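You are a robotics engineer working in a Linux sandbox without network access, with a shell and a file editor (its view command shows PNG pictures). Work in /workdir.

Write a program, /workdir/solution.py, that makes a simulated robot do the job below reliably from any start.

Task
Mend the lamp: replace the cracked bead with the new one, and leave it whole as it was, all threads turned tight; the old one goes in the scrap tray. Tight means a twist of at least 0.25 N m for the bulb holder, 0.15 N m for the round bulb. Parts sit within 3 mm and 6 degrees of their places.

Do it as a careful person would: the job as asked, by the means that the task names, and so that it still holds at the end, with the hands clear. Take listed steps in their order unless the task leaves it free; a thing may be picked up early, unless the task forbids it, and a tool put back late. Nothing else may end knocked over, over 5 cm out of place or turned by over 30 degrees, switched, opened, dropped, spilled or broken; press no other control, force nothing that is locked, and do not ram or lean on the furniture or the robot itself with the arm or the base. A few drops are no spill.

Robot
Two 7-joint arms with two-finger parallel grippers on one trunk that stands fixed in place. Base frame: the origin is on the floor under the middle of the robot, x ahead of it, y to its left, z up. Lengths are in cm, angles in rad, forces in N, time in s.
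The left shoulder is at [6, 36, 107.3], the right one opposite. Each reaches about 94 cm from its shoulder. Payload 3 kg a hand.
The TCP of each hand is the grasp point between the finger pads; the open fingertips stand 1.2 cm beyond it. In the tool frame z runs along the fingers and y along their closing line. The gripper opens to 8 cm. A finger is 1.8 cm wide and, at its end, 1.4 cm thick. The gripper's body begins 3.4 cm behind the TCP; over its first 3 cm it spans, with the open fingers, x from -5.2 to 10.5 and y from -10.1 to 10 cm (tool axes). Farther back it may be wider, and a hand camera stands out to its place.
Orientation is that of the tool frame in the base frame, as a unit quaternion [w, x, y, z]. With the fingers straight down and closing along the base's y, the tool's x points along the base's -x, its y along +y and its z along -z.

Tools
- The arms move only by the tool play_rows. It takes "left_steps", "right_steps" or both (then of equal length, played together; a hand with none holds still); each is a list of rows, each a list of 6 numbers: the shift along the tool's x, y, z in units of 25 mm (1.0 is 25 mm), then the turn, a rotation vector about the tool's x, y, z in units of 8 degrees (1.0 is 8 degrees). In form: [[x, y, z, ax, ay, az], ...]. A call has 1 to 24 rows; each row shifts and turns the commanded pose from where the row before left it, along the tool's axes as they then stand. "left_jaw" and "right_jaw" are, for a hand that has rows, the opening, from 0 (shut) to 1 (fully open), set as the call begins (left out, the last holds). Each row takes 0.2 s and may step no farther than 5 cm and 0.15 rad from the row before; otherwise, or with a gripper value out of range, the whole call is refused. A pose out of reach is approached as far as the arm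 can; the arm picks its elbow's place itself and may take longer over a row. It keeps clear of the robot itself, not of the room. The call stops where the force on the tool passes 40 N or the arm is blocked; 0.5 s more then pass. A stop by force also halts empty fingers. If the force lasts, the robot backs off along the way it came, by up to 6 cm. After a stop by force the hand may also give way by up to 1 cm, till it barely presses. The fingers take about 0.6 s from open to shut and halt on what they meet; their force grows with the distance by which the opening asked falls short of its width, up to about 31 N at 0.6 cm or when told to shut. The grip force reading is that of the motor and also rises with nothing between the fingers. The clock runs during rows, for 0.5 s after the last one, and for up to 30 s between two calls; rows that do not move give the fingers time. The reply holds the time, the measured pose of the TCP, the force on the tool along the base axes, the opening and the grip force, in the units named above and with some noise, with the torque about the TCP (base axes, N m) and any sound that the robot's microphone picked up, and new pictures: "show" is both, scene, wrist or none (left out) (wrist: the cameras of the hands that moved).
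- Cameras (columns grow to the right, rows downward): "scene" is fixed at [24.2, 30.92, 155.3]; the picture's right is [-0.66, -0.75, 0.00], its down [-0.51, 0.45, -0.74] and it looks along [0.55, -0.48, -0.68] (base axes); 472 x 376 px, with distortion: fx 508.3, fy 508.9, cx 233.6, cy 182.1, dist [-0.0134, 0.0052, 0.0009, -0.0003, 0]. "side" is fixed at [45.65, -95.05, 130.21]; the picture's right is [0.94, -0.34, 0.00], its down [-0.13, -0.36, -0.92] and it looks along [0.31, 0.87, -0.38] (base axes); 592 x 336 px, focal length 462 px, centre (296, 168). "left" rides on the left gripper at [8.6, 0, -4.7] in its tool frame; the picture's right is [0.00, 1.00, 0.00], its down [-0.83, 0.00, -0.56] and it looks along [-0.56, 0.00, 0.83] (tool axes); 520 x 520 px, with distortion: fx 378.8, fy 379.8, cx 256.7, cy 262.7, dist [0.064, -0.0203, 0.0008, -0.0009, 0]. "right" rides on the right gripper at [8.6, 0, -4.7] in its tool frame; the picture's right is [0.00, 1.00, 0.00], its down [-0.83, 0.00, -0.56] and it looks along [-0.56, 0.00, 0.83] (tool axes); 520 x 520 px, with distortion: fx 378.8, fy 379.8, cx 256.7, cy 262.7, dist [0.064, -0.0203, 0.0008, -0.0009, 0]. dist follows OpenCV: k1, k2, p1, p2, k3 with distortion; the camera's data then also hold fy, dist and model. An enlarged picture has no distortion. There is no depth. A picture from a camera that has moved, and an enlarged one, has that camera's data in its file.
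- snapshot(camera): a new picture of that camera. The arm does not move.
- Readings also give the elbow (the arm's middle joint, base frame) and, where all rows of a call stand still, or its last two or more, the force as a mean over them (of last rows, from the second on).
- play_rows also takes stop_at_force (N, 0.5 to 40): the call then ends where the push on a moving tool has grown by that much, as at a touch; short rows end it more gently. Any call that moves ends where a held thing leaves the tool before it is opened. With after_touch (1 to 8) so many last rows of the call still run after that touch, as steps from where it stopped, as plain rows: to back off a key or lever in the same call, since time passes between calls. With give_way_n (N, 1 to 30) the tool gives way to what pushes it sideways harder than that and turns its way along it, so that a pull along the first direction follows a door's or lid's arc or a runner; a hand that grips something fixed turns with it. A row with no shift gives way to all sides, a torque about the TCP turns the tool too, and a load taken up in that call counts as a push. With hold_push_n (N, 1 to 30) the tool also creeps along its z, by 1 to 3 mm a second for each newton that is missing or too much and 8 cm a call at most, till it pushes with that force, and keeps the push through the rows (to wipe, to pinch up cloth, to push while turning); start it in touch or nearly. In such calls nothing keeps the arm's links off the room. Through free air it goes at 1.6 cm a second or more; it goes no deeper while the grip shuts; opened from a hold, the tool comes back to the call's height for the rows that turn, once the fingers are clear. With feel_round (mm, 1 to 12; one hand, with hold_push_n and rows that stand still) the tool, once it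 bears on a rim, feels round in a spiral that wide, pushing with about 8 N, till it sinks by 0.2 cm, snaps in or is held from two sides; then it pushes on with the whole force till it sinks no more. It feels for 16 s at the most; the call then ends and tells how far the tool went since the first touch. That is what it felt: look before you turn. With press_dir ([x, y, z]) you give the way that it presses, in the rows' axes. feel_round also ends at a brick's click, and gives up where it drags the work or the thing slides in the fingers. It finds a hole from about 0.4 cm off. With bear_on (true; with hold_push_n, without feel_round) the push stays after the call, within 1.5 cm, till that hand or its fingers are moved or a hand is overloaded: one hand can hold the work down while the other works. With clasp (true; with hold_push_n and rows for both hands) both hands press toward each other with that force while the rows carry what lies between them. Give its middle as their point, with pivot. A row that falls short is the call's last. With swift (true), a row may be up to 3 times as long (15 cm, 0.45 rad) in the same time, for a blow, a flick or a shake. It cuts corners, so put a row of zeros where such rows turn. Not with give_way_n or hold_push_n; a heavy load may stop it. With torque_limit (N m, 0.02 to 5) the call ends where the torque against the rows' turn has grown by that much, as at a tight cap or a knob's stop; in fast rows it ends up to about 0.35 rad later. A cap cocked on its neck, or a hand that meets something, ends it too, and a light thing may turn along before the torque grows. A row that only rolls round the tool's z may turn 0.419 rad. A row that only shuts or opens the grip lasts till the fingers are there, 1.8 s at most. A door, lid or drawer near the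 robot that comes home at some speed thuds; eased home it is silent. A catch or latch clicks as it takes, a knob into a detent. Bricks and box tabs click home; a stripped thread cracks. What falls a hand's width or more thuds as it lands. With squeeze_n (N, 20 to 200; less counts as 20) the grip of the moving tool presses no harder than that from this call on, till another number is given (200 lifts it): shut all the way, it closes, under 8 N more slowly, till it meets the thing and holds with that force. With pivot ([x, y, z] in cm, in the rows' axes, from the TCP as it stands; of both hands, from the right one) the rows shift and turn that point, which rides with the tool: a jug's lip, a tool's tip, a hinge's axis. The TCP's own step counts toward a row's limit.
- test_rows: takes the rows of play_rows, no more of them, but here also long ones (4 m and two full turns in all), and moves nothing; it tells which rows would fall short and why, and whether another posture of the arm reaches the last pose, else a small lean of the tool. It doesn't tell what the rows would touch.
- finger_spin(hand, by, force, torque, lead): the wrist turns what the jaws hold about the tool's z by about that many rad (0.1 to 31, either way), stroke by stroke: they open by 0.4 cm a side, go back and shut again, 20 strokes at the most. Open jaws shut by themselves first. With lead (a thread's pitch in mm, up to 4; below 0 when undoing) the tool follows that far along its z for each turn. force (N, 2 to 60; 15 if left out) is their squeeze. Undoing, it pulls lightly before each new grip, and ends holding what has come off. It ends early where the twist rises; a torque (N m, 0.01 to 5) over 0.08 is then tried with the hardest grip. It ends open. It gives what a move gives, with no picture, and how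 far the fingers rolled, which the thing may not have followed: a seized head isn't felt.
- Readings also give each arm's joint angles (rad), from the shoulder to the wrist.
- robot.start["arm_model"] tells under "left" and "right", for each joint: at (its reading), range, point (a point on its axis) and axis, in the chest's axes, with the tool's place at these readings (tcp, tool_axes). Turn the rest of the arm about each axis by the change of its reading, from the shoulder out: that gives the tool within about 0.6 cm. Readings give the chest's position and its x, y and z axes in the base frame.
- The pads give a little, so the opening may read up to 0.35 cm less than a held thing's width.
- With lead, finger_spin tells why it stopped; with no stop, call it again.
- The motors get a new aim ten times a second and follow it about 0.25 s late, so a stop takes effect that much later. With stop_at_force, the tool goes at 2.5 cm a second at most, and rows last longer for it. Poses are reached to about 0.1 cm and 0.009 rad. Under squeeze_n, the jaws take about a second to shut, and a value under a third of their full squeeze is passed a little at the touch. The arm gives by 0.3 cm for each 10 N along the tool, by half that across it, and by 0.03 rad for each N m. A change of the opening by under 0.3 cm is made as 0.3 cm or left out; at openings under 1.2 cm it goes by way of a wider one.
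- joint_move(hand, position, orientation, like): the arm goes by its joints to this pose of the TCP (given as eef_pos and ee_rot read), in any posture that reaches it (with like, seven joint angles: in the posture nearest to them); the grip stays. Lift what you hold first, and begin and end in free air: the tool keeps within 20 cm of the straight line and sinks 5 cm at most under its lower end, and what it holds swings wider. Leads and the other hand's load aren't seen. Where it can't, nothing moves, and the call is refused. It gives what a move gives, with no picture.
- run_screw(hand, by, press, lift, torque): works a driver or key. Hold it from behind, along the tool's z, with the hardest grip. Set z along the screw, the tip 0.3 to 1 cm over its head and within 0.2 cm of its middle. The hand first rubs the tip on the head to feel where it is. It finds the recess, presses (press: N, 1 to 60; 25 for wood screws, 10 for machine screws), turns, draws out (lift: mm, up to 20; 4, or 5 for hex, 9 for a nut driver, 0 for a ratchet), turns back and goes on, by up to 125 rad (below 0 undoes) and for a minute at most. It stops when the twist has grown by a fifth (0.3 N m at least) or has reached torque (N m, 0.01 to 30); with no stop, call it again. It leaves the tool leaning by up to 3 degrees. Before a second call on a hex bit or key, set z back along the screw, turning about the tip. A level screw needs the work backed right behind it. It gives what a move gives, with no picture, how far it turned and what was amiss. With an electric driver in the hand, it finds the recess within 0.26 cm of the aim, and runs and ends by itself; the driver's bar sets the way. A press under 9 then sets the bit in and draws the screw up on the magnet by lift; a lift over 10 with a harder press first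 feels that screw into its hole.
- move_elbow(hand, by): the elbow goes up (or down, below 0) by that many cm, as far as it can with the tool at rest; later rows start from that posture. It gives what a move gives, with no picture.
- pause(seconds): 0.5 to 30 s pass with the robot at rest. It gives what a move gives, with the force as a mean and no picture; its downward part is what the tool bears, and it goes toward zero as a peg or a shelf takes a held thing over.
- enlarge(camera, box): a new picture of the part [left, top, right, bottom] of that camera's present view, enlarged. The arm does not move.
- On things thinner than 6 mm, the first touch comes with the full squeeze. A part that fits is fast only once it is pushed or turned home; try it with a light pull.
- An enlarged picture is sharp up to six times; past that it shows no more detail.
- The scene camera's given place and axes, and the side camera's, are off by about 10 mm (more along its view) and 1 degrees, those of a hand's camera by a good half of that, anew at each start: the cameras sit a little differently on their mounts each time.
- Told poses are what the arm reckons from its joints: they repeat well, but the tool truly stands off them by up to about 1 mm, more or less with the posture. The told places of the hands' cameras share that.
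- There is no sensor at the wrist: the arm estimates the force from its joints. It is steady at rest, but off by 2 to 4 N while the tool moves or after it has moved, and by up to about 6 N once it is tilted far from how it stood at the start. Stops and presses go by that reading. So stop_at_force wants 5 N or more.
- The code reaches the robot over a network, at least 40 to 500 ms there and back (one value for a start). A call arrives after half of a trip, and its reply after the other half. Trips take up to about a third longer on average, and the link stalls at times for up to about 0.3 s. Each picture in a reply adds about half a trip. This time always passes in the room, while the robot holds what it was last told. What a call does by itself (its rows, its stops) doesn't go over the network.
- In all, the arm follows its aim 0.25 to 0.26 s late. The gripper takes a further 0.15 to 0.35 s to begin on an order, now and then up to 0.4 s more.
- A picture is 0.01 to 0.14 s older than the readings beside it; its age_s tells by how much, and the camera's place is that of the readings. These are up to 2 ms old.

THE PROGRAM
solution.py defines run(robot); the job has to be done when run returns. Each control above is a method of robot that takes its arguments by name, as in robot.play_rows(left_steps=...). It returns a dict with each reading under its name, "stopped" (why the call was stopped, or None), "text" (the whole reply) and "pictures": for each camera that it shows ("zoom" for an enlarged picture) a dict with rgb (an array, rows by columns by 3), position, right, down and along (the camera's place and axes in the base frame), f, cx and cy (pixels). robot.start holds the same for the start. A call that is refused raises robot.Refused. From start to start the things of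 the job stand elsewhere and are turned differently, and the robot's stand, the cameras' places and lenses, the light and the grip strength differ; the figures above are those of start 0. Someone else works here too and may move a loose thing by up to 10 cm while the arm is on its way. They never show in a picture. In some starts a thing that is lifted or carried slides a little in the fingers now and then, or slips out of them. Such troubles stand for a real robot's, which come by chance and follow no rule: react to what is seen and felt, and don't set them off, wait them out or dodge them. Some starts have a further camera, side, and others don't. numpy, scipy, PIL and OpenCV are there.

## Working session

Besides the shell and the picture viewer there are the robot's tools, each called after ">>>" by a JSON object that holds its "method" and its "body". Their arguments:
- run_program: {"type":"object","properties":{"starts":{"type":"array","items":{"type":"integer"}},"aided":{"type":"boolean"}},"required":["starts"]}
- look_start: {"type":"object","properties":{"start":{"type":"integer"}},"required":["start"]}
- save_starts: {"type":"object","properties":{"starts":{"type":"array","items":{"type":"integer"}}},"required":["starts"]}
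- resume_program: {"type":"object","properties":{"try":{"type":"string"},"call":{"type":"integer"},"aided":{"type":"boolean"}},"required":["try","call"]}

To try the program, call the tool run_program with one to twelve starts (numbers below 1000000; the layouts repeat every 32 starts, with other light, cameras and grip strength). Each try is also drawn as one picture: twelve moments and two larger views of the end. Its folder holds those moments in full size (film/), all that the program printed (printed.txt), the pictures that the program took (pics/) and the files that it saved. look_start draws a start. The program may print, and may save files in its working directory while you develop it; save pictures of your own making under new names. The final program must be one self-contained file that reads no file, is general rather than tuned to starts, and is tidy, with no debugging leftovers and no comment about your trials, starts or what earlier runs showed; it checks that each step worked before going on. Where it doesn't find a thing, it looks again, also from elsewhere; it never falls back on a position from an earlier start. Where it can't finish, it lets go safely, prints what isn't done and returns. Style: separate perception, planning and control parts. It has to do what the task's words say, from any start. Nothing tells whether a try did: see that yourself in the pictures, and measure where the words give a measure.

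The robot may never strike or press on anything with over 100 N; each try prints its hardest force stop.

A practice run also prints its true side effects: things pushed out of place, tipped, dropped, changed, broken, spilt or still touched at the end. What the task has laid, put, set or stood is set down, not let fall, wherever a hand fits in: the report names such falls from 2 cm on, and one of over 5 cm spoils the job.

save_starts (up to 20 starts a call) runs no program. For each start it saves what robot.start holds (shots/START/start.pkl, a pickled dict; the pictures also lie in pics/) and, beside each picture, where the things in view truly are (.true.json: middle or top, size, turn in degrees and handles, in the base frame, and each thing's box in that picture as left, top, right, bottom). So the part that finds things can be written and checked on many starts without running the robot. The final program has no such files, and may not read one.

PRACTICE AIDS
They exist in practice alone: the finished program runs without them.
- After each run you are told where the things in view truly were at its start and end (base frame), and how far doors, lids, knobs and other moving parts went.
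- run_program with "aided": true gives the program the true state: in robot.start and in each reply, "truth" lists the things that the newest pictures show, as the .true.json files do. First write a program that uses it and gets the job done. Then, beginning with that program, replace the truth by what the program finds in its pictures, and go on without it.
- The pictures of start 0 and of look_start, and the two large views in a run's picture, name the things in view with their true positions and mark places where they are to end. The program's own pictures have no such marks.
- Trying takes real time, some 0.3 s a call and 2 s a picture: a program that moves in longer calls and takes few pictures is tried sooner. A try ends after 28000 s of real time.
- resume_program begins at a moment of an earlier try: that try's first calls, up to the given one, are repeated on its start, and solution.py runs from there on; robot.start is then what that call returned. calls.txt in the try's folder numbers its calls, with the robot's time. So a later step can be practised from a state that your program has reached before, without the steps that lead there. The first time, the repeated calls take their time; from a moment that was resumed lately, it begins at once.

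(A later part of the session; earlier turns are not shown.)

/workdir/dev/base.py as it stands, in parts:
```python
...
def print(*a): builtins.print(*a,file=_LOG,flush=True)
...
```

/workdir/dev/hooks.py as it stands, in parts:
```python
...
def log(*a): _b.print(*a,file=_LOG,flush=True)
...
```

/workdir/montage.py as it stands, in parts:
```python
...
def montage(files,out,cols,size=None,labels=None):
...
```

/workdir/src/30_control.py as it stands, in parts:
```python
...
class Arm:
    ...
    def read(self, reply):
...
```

```bash
cd /workdir && cat > dev/data.py <<'E'
import json,glob,cv2,numpy as np
def load(run):
    idx=[json.loads(l) for l in open(f'/workdir/runs/{run}/index.jsonl')]
    fs=sorted(f for f in glob.glob(f'/workdir/runs/{run}/pics/*.png') if not f.split('/')[-1].startswith('000_'))
    assert len(fs)==len(idx),(len(fs),len(idx))
    for f,i in zip(fs,idx): i['file']=f
    return idx
def picture(i):
    p=json.load(open(i['file'][:-4]+'.json')); p['rgb']=cv2.imread(i['file'])[...,::-1].copy(); return p
E
python - <<'E'
import sys; sys.path[:0]=['/workdir','/workdir/dev']
from data import *; from montage import montage
I=load('020_start4'); print([i['label'] for i in I]); print({k:v for k,v in picture(I[0]).items() if k!='rgb'})
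montage([i['file'] for i in I[:9]],'view/a.png',3,(440,440))
montage([i['file'] for i in I[9:] if i['label']!='end'][:36:1],'view/b.png',7,(230,230),[i['label'] for i in I[9:]])
E
```

```text
['overview', 'overview', 'calib', 'calib', 'calib', 'calib', 'calib', 'calib', 'calib', 'locate lamp base', 'held lamp top', 'held lamp top', 'locate lamp top', 'locate lamp base', 'held collar', 'held collar', 'locate collar', 'locate lamp base', 'held ring', 'held ring', 'locate ring', 'locate lamp base', 'held cracked bead', 'held cracked bead', 'locate scrap tray', 'locate new bead', 'held new bead', 'held new bead', 'locate new bead', 'locate new bead', 'held new bead', 'locate lamp base', 'held new bead', 'locate ring', 'held ring', 'locate lamp base', 'held ring', 'locate collar', 'held collar', 'locate lamp base', 'held collar', 'locate lamp top', 'held lamp top', 'locate lamp base', 'held lamp top', 'end', 'end']
{'position': [43.48, -24.12, 122.72], 'right': [-0.0017, 1.0, -0.0008], 'down': [0.8275, 0.0019, 0.5615], 'along': [0.5615, 0.0003, -0.8275], 'f': 378.8, 'cx': 256.7, 'cy': 262.7, 'fy': 379.8, 'dist': [0.064, -0.0203, 0.0008, -0.0009, 0], 'model': 'radial', 'age_s': 0.049}
```

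View /workdir/view/a.png

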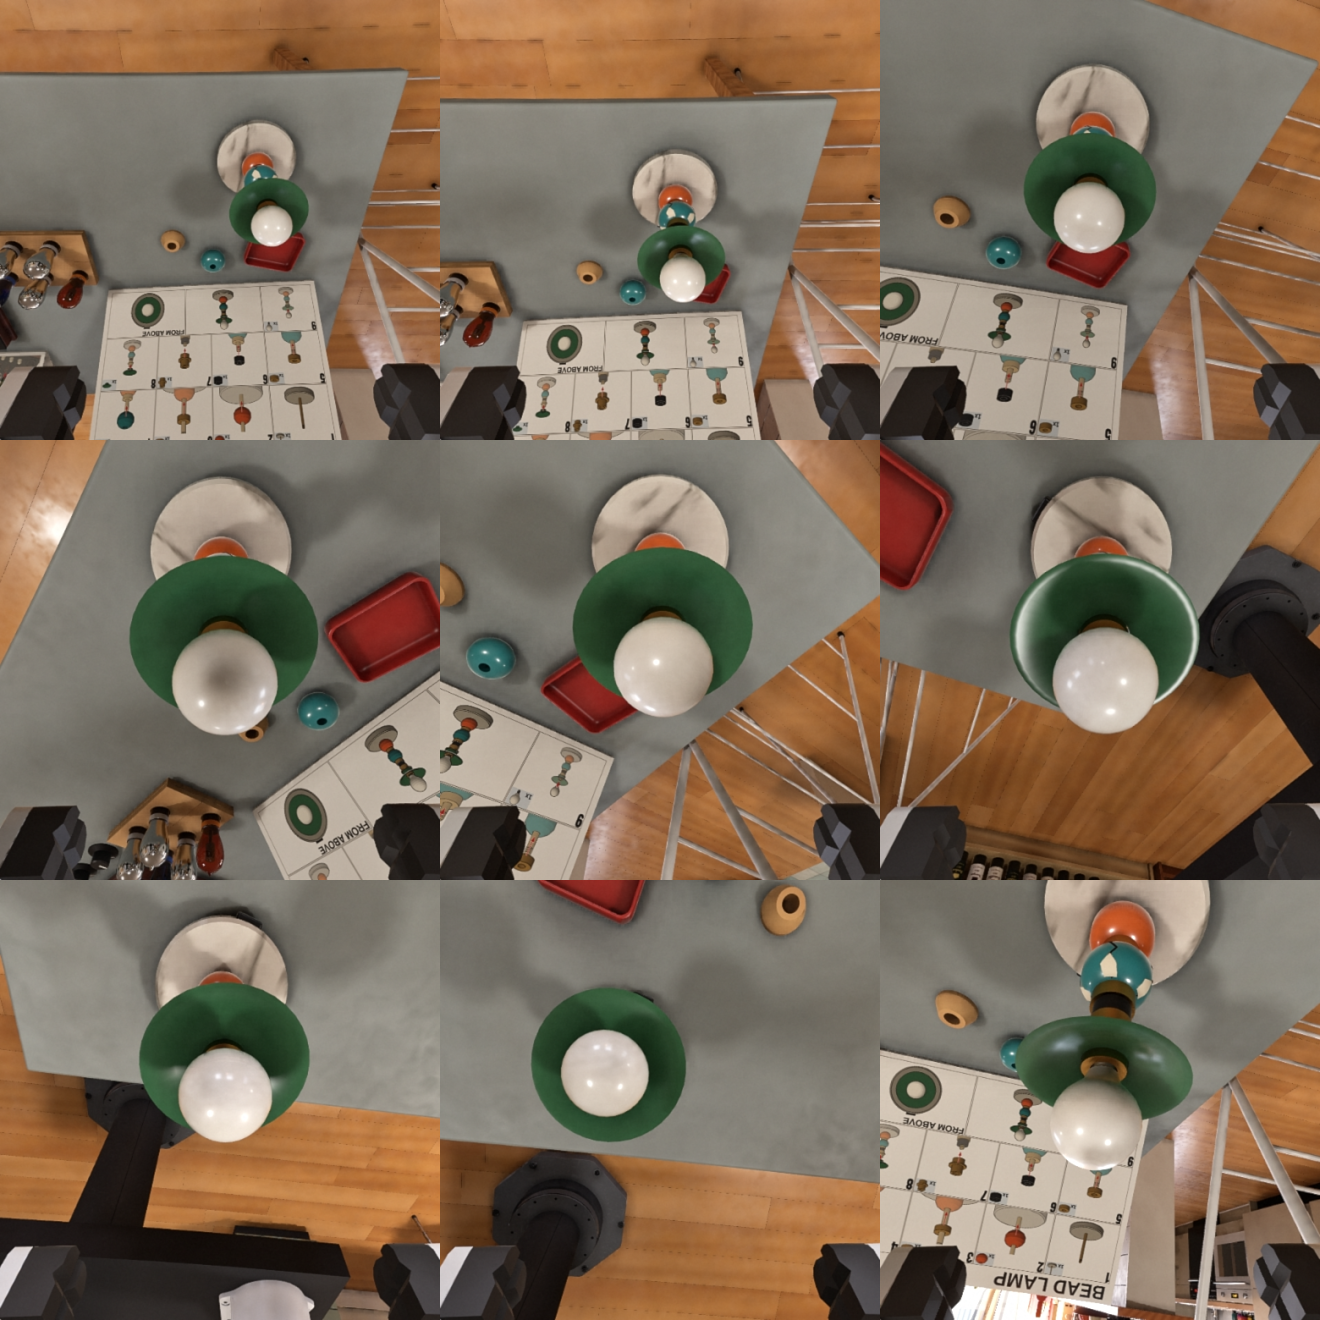

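View /workdir/view/b.png

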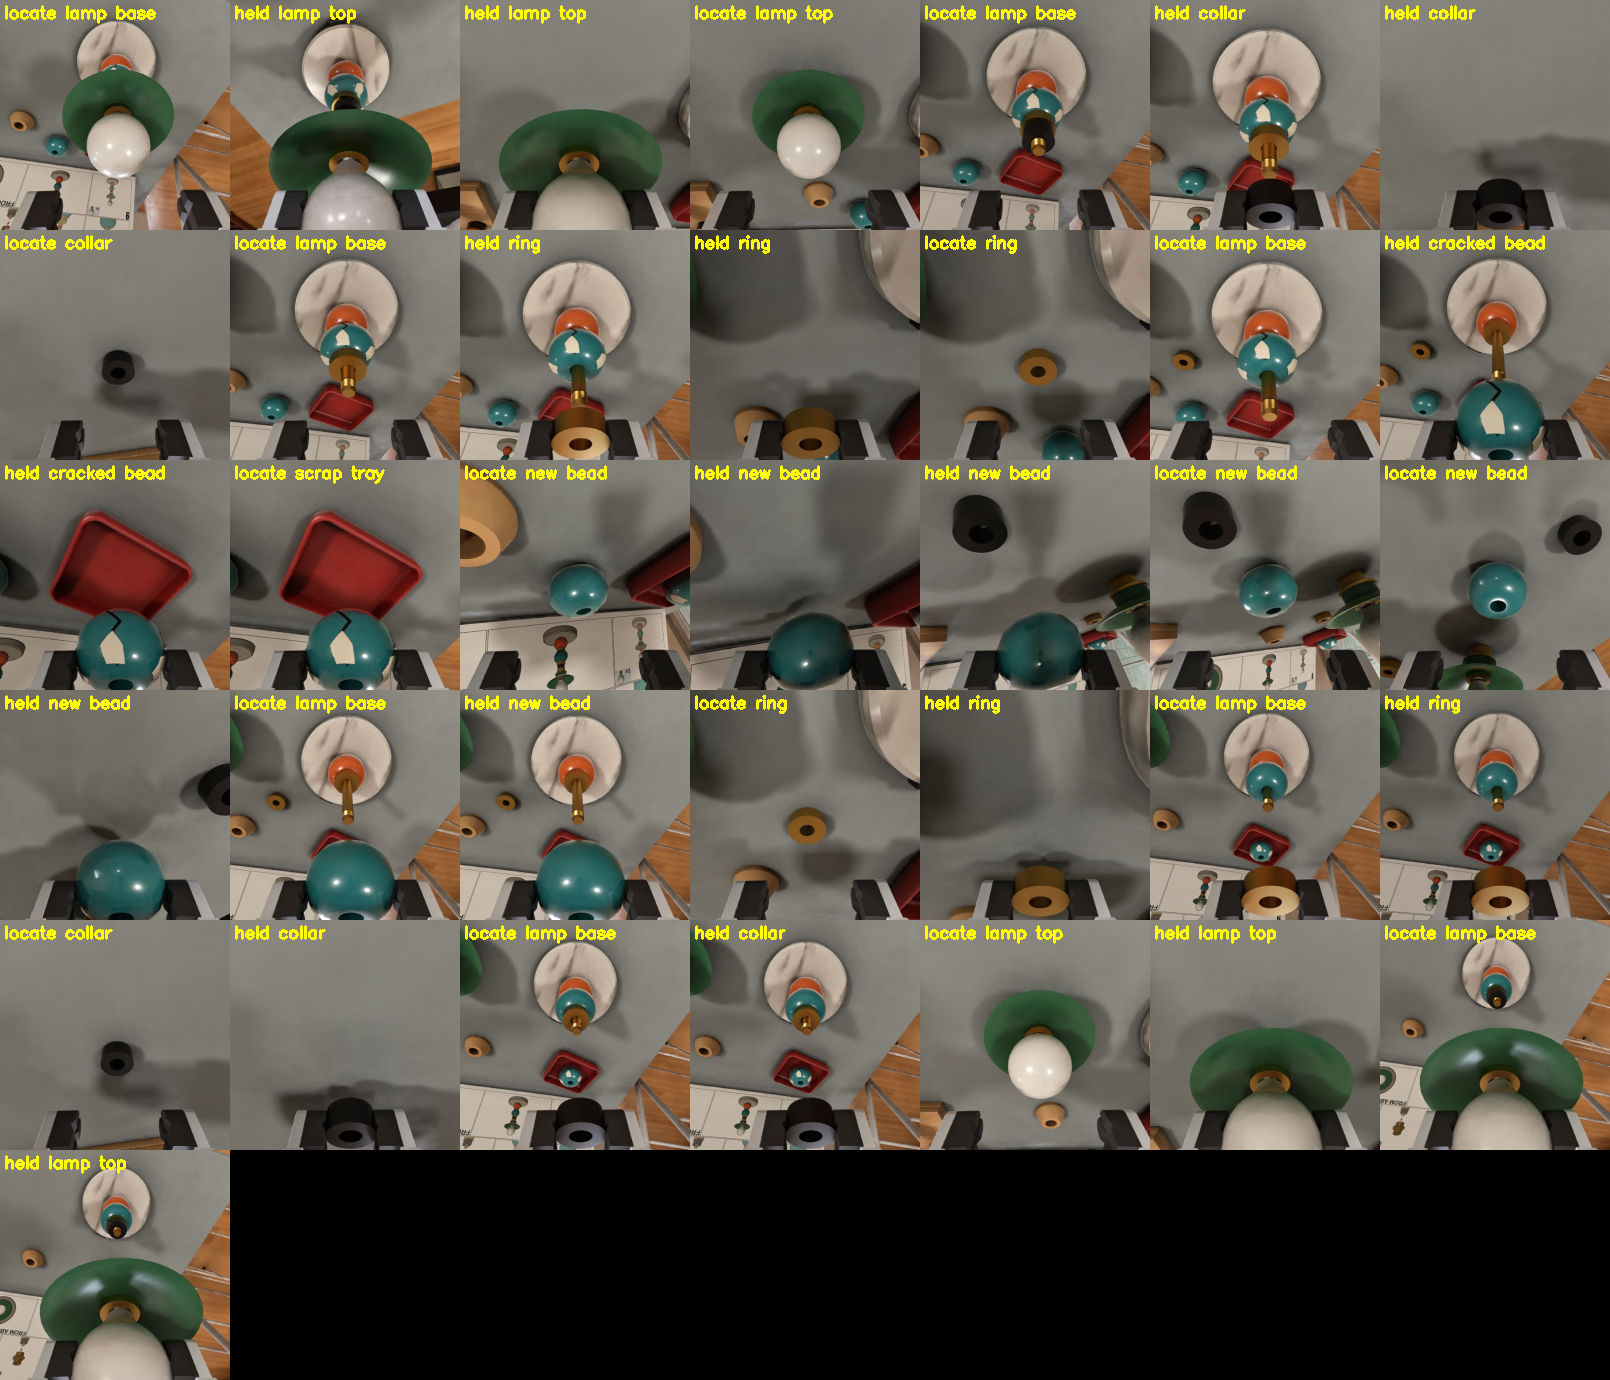

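```bash
cd /workdir && python - <<'E'
import re,json,numpy as np
for s in (2,4,6,7,10,12):
    L=open(f'runs/020_start{s}/log.txt').read().split('\n')
    rows=[(float(m.group(1)),float(m.group(2)),int(m.group(3)),int(m.group(4))) for l in L for m in [re.search(r' r n1  \[.*F \[.* (\S+?) ?\] M (\S+) .*foot (\S+) hold (\S+)',l)] if m and float(m.group(1))>9]
    print(s,len(rows),'Fz %.0f'%rows[-3][0],' '.join('%.2f'%r[1] for r in rows[-14:]),'| foot',[r[2] for r in rows[-5:]],'hold',[r[3] for r in rows[-5:]])
    f=[int(m.group(1)) for l in L for m in [re.search(r'foot (\S+) hold',l)] if m]
    n=sum('< on_thread True' in l for l in L); print('   foot first',f[0],'before tighten',rows[0][2],'last',f[-1],'strokes on thread',n)
for i in map(json.loads,open('runs/020_start7/index.jsonl')):
    t=i['truth'].get('drying tea towel'); 
    if t and tuple(t['centre'])!=globals().get('last'): last=tuple(t['centre']); print(i['n'],i['label'],last,i['read']['right_eef_pos'])
E
grep -A14 "^> discard" runs/020_start7/log.txt | grep -v "choose\|plan_" | cut -c1-150
```

```text
2 17 Fz 19 -0.13 -0.07 -0.10 -0.07 -0.12 -0.14 -0.11 0.04 0.14 0.09 0.06 0.31 0.45 0.62 | foot [-77, -77, -77, -81, -88] hold [-81, -92, -104, -111, -112]
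   foot first -77 before tighten -77 last -89 strokes on thread 7
4 17 Fz 20 -0.05 -0.14 0.04 0.05 0.01 0.07 0.00 0.17 0.18 0.30 0.28 0.45 0.60 0.63 | foot [-104, -105, -106, -114, -123] hold [-85, -96, -106, -109, -110]
   foot first -104 before tighten -104 last -124 strokes on thread 7
6 15 Fz 17 0.00 -0.16 0.06 -0.07 0.04 0.03 -0.07 0.07 -0.07 0.13 0.10 0.13 0.33 0.76 | foot [-84, -84, -84, -84, -84] hold [-63, -75, -87, -99, -110]
   foot first -87 before tighten -84 last -85 strokes on thread 7
7 15 Fz 18 -0.14 0.09 -0.02 0.05 0.07 -0.09 0.00 -0.04 0.02 0.07 0.16 0.30 0.37 0.52 | foot [-58, -58, -58, -58, -59] hold [-59, -70, -82, -94, -104]
   foot first -57 before tighten -58 last -60 strokes on thread 7
10 15 Fz 18 -0.04 -0.20 -0.10 -0.08 -0.19 -0.06 0.04 -0.07 -0.06 0.01 -0.02 0.28 0.32 0.52 | foot [-60, -60, -60, -60, -60] hold [-62, -73, -85, -97, -108]
   foot first -60 before tighten -60 last -61 strokes on thread 7
12 17 Fz 20 0.05 0.18 0.08 0.14 0.26 0.15 0.27 0.28 0.32 0.47 0.57 0.67 0.75 0.84 | foot [-91, -91, -92, -99, -109] hold [-85, -97, -107, -112, -113]
   foot first -91 before tighten -91 last -110 strokes on thread 7
3 overview (68.9, 44.8, 118.6) [52.01, -23.96, 117.99]
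7 calib (77.0, 44.1, 95.2) [66.36, -11.39, 105.97]
9 calib (68.9, 44.8, 118.6) [69.36, -11.48, 100.05]
20 calib (77.0, 44.1, 95.2) [64.31, -11.38, 100.06]
22 locate lamp base (68.9, 44.8, 118.6) [69.34, -11.51, 97.82]
151 held cracked bead (77.0, 44.1, 95.2) [64.59, 2.25, 82.2]
181 locate new bead (68.3, 44.7, 118.5) [81.49, -11.71, 82.02]
348 end (76.5, 44.3, 95.2) [35.88, -44.95, 113.29]
> discard left
> travel left [85.33  0.02 77.96 -0.14 -0.65 -0.96]
      [168] 278.9 l n24  [82.32  0.73 81.89] F [-0.7 -0.5 -3.1] M -0.13 w 4.47 q4 1.25 q7 -0.09
   IN HAND cracked bead [ 0.71 -0.68  2.9 ] expected [-0.01 -0.06  3.25] tilt 38
      [171] 280.4 l n3  [85.38  0.01 80.47] F [-1.4 -0.1 -3.2] M -0.01 w 4.47 q4 0.98 q7 -0.18
> lower left [85.33  0.02 77.66 -0.14 -0.65 -0.96]
      [172] 282.2 l n6 stop_at_force=8 [85.31  0.09 78.45] F [-1.5 -1.1 -1.4] M 0.12 w 4.47 q4 0.93 q7 -0.17
      [173] 285.8 l n18 stop_at_force=5 [85.32  0.06 77.66] F [-2.1 -1.3 -0.9] M 0.05 w 4.47 q4 0.91 q7 -0.17 stopped in row 15 (left hand): the force
< lower -0.00 cpu 0.0
> let_go left
      [174] 287.0 l n1 left_jaw=0.75 [85.35  0.06 77.92] F [-1.4 -0.3  1.7] M -0.06 w 5.94 q4 0.91 q7 -0.18
```

```bash
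cd /workdir && ls . src dev runs | head -100 && wc -l src/* dev/*.py && cat src/00_head.py src/20_planning.py
```

```text
.:
dev
montage.py
pics
runs
shots
solution.py
src
start0
tools_summary.py
view

dev:
aid_eyes.py
base.py
build.sh
data.py
e1.py
e10.py
e11.py
e12.py
e13.py
e14.py
e2.py
e3.py
e4.py
e5.py
e6.py
e7.py
e8.py
e9.py
hooks.py
kin2.py
kin_test.py
layouts.py
study.py
tri.py
troubles.py

runs:
003_start0
004_start0
005_start0
005_start1
005_start2
005_start3
006_start0
007_start0
008_start0
008_start1
009_start0
009_start3
010_start0
010_start3
011_start0
012_start0
013_start0
014_start0
014_start3
015_start0
016_start0
017_start0
017_start1
017_start2
018_start0
019_start0
020_start1
020_start10
020_start11
020_start12
020_start2
020_start3
020_start4
020_start5
020_start6
020_start7
020_start8
020_start9

src:
00_head.py
20_planning.py
30_control.py
40_job.py
  119 src/00_head.py
  191 src/20_planning.py
  105 src/30_control.py
  289 src/40_job.py
   35 dev/aid_eyes.py
   83 dev/base.py
    9 dev/data.py
   23 dev/e1.py
   10 dev/e10.py
   40 dev/e11.py
   28 dev/e12.py
   14 dev/e13.py
   19 dev/e14.py
   13 dev/e2.py
   13 dev/e3.py
   14 dev/e4.py
   28 dev/e5.py
   20 dev/e6.py
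   25 dev/e7.py
   23 dev/e8.py
   22 dev/e9.py
   63 dev/hooks.py
   10 dev/kin2.py
   18 dev/kin_test.py
   15 dev/layouts.py
   57 dev/study.py
   31 dev/tri.py
   10 dev/troubles.py
 1327 total
"""Mend the bead lamp.

The right hand unscrews the lamp's top (holder, shade and bulb in one piece) and sets it aside
with the collar and the ring, swaps the cracked bead for the new one, builds the lamp up again
and turns it tight. The left hand helps where a bead or the tray is beyond the right one's reach.

Lengths are in cm, in the base frame unless said otherwise. A tool pose is the 6-vector
(x, y, z, lean x, lean y, spin): the hand points down, is spun about the vertical and then leant
by a level rotation vector.
"""
from dataclasses import dataclass, field

import cv2
import numpy as np
from scipy import ndimage
from scipy.optimize import least_squares
from scipy.spatial.transform import Rotation


# ======================================================================================
# The lamp, and shared geometry
# ======================================================================================

@dataclass(frozen=True)
class Part:
    """A round part. Heights count from its underside."""
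    name: str
    height: float
    radius: float
    width: float = 0.0      # between the fingers
    grip: float = 0.0       # height of the TCP when it is taken from above


NEW_BEAD = Part('new bead', 3.4, 2.3, 4.6, 3.15)
OLD_BEAD = Part('cracked bead', 3.4, 2.3, 4.6, 3.3)
RING = Part('ring', 1.0, 1.4, 2.8, 1.4)
COLLAR = Part('collar', 1.2, 1.2, 2.4, 1.4)
TOP = Part('lamp top', 8.8, 4.6, 4.5, 6.6)
BASE = Part('lamp base', 13.1, 6.3)
TRAY = Part('scrap tray', 2.2, 5.6)

BASE_SEAT = 6.6             # where the bead sits on the base
TRAY_FLOOR = 0.4
PITCH = 0.1                 # of the holder's thread
UP = np.array([0.0, 0.0, 1.0])
FINGERS_DOWN = np.diag([-1.0, 1.0, -1.0])


class Trouble(Exception):
    """A step did not work, and the job can't go on."""


class Slipped(Exception):
    """The part is no longer held as it was taken."""


def unit(v):
    return v / np.linalg.norm(v, axis=-1, keepdims=True)


def axes_of(pose):
    """The tool's axes, as columns, at one pose or many."""
    pose = np.asarray(pose, float)
    lean = Rotation.from_rotvec(pose[..., 3:6] * [1, 1, 0])
    spin = Rotation.from_rotvec(pose[..., 3:6] * UP)
    return (lean * spin).as_matrix() @ FINGERS_DOWN


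def pose_of(position, axes, spin_near=0.0):
    """The pose with these axes whose spin is nearest to the given one."""
    hinge = np.cross(-UP, axes[:, 2])
    sine = np.linalg.norm(hinge)
    lean = hinge * np.arctan2(sine, -axes[2, 2]) / max(sine, 1e-12)
    level = Rotation.from_rotvec(-lean).as_matrix() @ axes @ FINGERS_DOWN
    spin = np.arctan2(level[1, 0], level[0, 0])
    spin += 2 * np.pi * round((spin_near - spin) / (2 * np.pi))
    return np.r_[position, lean[:2], spin]


def shifted(pose, by):
    """The pose (or poses), moved by a vector."""
    pose = np.array(pose, float)
    pose[..., :3] += by
    return pose


def at_height(pose, z):
    pose = np.array(pose, float)
    pose[..., 2] = z
    return pose


def backed_off(pose, distance):
    """The pose, drawn back along the fingers."""
    return shifted(pose, -distance * axes_of(pose)[..., 2])


@dataclass
class Scene:
    """What is known of the table and of the things on it."""
    table: float = 0.0
    front: float = 0.0                                  # x of the table's near edge
    left: float = 0.0                                   # y of its left edge
    clutter: object = None
    places: dict = field(default_factory=dict)          # part: middle of its underside
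    stack: list = field(default_factory=list)           # loose parts on the rod, lowest first

    def seat(self, part=None):
        """Where this part sits on the rod, or where the next one will."""
        below = self.stack[:self.stack.index(part)] if part in self.stack else self.stack
        return self.places[BASE] + UP * (BASE_SEAT + sum(p.height for p in below))

    def place(self, part):
        return self.seat(part) if part in self.stack else self.places[part]

    def lamp_top(self):
        return max(self.table + BASE.height, self.seat()[2])


# ======================================================================================
# Planning
# ======================================================================================

APPROACH = 5.0              # the hand looks and lines up this far short of a grip
STRETCHED = 0.467           # the elbow's angle when the arm is straight
AMPLE = 2.5                 # clearance beyond which more is no better
LEAST = 0.6                 # clearance under which a move is not made

# Balls (x, y, z, radius in the tool frame) that fill the hand, its camera and the last link.
HAND = np.array([(0, y, -5.6, 2.2) for y in range(-8, 9, 2)]
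                + [(0, y, -9.4, 3.2) for y in (-7, -3.5, 0, 3.5, 7)]
                + [(-3.4, 0, -6.5, 1.8), (9, 0, -5.5, 2.1), (6, 0, -8, 1.4)]
                + [(0, 0, z, 4.6) for z in (-13, -16.5, -20.7, -24.5)])


def finger_balls(opening):
    y = opening / 2
    one = [(x, y + out, 1.2, 0) for x in (-0.9, 0.9) for out in (0, 1.4)]
    one += [(0, y + 1.0, -0.6, 1.1), (0, y + 1.3, -2.3, 1.3)]
    return np.vstack([one, np.array(one) * [1, -1, 1, 1]])


class Kinematics:
    """Foretells an arm's posture along many paths at once."""

    def __init__(self, readings, side):
        model = readings['arm_model'][side]
        chest = np.array(readings['chest axes']).T
        self.rest = np.array(model['at'])
        self.limits = np.array(model['range'])
        self.points = np.array(model['point']) @ chest.T + readings['chest position']
        self.axes = unit(np.array(model['axis']) @ chest.T)
        self.tcp = chest @ model['tcp'] + readings['chest position']
        self.tool = chest @ np.array(model['tool_axes']).T
        self.shoulder = self.points[0]
        self.outward = np.sign(self.shoulder[1])
        self.to_elbow = np.sign(self.axes[4] @ (self.points[3] - self.points[4]))
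        self.to_inside = -self.outward * np.sign(self.axes[5, 1])

    def forward(self, joints):
        """TCP, tool axes, and each joint's point and axis, for rows of joint angles."""
        turn = np.tile(np.eye(3), (len(joints), 1, 1))
        offset = np.zeros((len(joints), 3))
        points, axes = [], []
        for point, axis, angle in zip(self.points, self.axes, (joints - self.rest).T):
            points.append(turn @ point + offset)
            axes.append(turn @ axis)
            turn = turn @ Rotation.from_rotvec(np.outer(angle, axis)).as_matrix()
            offset = points[-1] - turn @ point
        return turn @ self.tcp + offset, turn @ self.tool, np.stack(points, 1), np.stack(axes, 1)

    def follow(self, joints, poses):
        """The joint angles that reach the poses with the least motion, and the cm that remain."""
        wanted = axes_of(poses)
        for _ in range(3):
            tcp, tool, points, axes = self.forward(joints)
            error = np.c_[(poses[:, :3] - tcp) / 100, np.cross(tool, wanted, axis=1).sum(2) / 2]
            columns = np.concatenate([np.cross(axes, tcp[:, None] - points) / 100, axes], 2)
            gram = columns.transpose(0, 2, 1) @ columns + 2e-5 * np.eye(6)
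            step = (columns @ np.linalg.solve(gram, error[..., None]))[..., 0]
            joints = joints + np.clip(step, -0.3, 0.3)
        return joints, 100 * np.linalg.norm(error[:, :3], axis=1)

    def balls(self, joints, fingers):
        """Centres and radii of balls that fill the fingers, the hand and the forearm."""
        tcp, tool, points, axes = self.forward(joints)
        local = np.vstack([fingers, HAND, (0, 6 * self.outward, -12.8, 3.2)])
        centres = tcp[:, None] + local[:, :3] @ tool.transpose(0, 2, 1)
        wrist, back, inward = points[:, 5], self.to_elbow * axes[:, 4], self.to_inside * axes[:, 5]
        arm = [((wrist + tcp - 20.7 * tool[..., 2]) / 2, 5.5), (wrist, 5.5), (wrist + 5 * inward, 5.5)]
        arm += [(wrist + k * back + 8.5 * inward, 4.6) for k in (0, 6, 12, 18)]
        arm += [(wrist + k * back, 6.0) for k in (22, 28, 34, 40)]
        return (np.concatenate([centres, np.stack([c for c, _ in arm], 1)], 1),
                np.r_[local[:, 3], [r for _, r in arm]])


class Planner:
    """Chooses poses and places so that the arms reach them and touch nothing on the way."""

    def __init__(self, scene):
        self.scene = scene

    def travel_height(self, held=None):
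        return self.scene.lamp_top() + max(6.0, held.grip + 2.8 if held else 0.0)

    def route(self, start, goal, held=None):
        """Up, across, and down to just short of the goal (or goals)."""
        near = backed_off(goal, APPROACH)
        height = np.maximum(self.travel_height(held), near[..., 2])
        return [at_height(start, max(start[2], self.travel_height(held))), at_height(near, height), near]

    def columns(self, without):
        """The known things as upright cylinders: x, y, radius, top."""
        scene, found = self.scene, []
        for part, (x, y, z) in scene.places.items():
            if part in without or part in scene.stack:
                continue
            if part is BASE:
                found += [(x, y, BASE.radius, z + 2.2), (x, y, 2.3, z + BASE_SEAT + 3.4), (x, y, 1.4, z + BASE.height)]
                if TOP in scene.stack:
                    found += self.top_columns(*scene.seat(TOP))
            elif part is TOP:
                found += self.top_columns(x, y, z)
            else:
                found.append((x, y, part.radius, z + part.height))
        return np.array(found).reshape(-1, 4)

    @staticmethod
    def top_columns(x, y, z):
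        return [(x, y, TOP.radius, z + 4.1), (x, y, TOP.width / 2, z + TOP.height)]

    def distance(self, points, without=()):
        """From points to the nearest thing on or beside the table."""
        scene = self.scene
        x, y, z = np.moveaxis(points, -1, 0)
        nearest = scene.clutter.distance(points)
        for cx, cy, radius, top in self.columns(without):
            aside = np.maximum(np.hypot(x - cx, y - cy) - radius, 0)
            nearest = np.minimum(nearest, np.hypot(aside, np.maximum(z - top, 0)))
        # A drying rack stands against the table's left edge and leans out over its front part.
        rack_front = scene.front + 28 - (z - scene.table) / 3
        return np.minimum(nearest, np.hypot(np.maximum(rack_front - x, 0), np.maximum(scene.left + 2 - y, 0)))

    def margins(self, arm, goals, opening, held=None, without=()):
        """For each goal, the least clearance or spare reach on the way there."""
        model, fingers = arm.model, finger_balls(opening)
        corners = [np.broadcast_to(p, goals.shape) for p in [arm.pose, *self.route(arm.pose, goals, held), goals]]
        joints = np.tile(arm.joints, (len(goals), 1))
        margin = np.full(len(goals), AMPLE)
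        for leg, steps in enumerate((3, 14, 4, 3)):
            for share in np.arange(1, steps + 1) / steps:
                joints, short = model.follow(joints, corners[leg] + share * (corners[leg + 1] - corners[leg]))
                if leg == 0:
                    continue
                centres, radii = model.balls(joints, fingers)
                above = centres[..., 2] - radii - self.scene.table
                to_limit = np.minimum(joints - model.limits[:, 0], model.limits[:, 1] - joints).min(1)
                margin = np.min([margin,
                                 (self.distance(centres, without) - radii).min(1),
                                 above[:, len(fingers):].min(1) + 0.7,
                                 above[:, :len(fingers)].min(1) * 15,
                                 (joints[:, 3] - STRETCHED - 0.15) * 9,
                                 (to_limit - 0.08) * 12,
                                 (0.3 - short) * 12], axis=0)
        return margin

    def best(self, arm, goals, opening, held=None, without=(), cost=0.0):
        """The best of the goals and its margin; plain poses are preferred."""
        margin = self.margins(arm, goals, opening, held, without)
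        effort = 0.06 * np.abs(goals[:, 5] - arm.pose[5]) + 0.08 * np.abs(goals[:, 5] - arm.heading(goals))
        effort += 0.6 * np.hypot(goals[:, 3], goals[:, 4])
        choice = np.argmax(margin - effort - cost)
        return goals[choice], margin[choice]

    @staticmethod
    def spins(arm, point, step):
        """All spins about the one that has the hand's camera toward the shoulder."""
        return arm.heading(point) + arm.model.outward * np.arange(-3.4, 1.9, step)

    def upright(self, arm, point):
        """Poses with the fingers straight down and the TCP at the point."""
        return np.array([[*point, 0, 0, spin] for spin in self.spins(arm, point, 0.2)])

    def leaning(self, arm, point, beyond):
        """Poses that lean away from the shoulder, with the point so far beyond the TCP."""
        tilt, way, spin = (g.ravel() for g in np.meshgrid(
            np.radians(np.arange(8, 57, 6)), arm.heading(point) + np.radians(np.arange(-48, 49, 12)),
            self.spins(arm, point, 0.26)))
        poses = np.c_[np.tile(point, (len(tilt), 1)), tilt * np.sin(way), -tilt * np.cos(way), spin]
        return shifted(poses, -beyond * axes_of(poses)[..., 2])

    def free_spots(self, part, arms):
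        """Free places on the table that these arms reach easily, the handiest first."""
        scene = self.scene
        lamp = scene.places[BASE]
        x, y = (g.ravel() for g in np.meshgrid(np.arange(scene.front + 6, scene.front + 34, 1.5),
                                               np.arange(lamp[1] - 36, scene.left - 6, 1.5)))
        spots = np.c_[x, y, np.full(len(x), scene.table)]
        room = self.distance(spots + UP, (part,)) - part.radius
        headroom = self.distance(spots + UP * (part.grip + 4.5), (part,))
        reach = np.max([np.linalg.norm((spots - arm.model.shoulder)[:, :2], axis=1) for arm in arms], axis=0)
        cost = (0.12 * np.linalg.norm(spots - lamp, axis=1) + 0.5 * np.maximum(5 - room, 0)
                + 0.5 * np.maximum(11 - headroom, 0) + 0.3 * np.maximum(scene.front + 11 - x, 0)
                + 0.3 * np.maximum(y - scene.left + 13, 0) + 0.3 * np.maximum(reach - 70, 0))
        if len(arms) == 1:
            cost += 0.25 * np.maximum(y - lamp[1] + 13, 0)
        usable = (room > 2.5) & (reach < 78)
        return spots[usable][np.argsort(cost[usable])]
```

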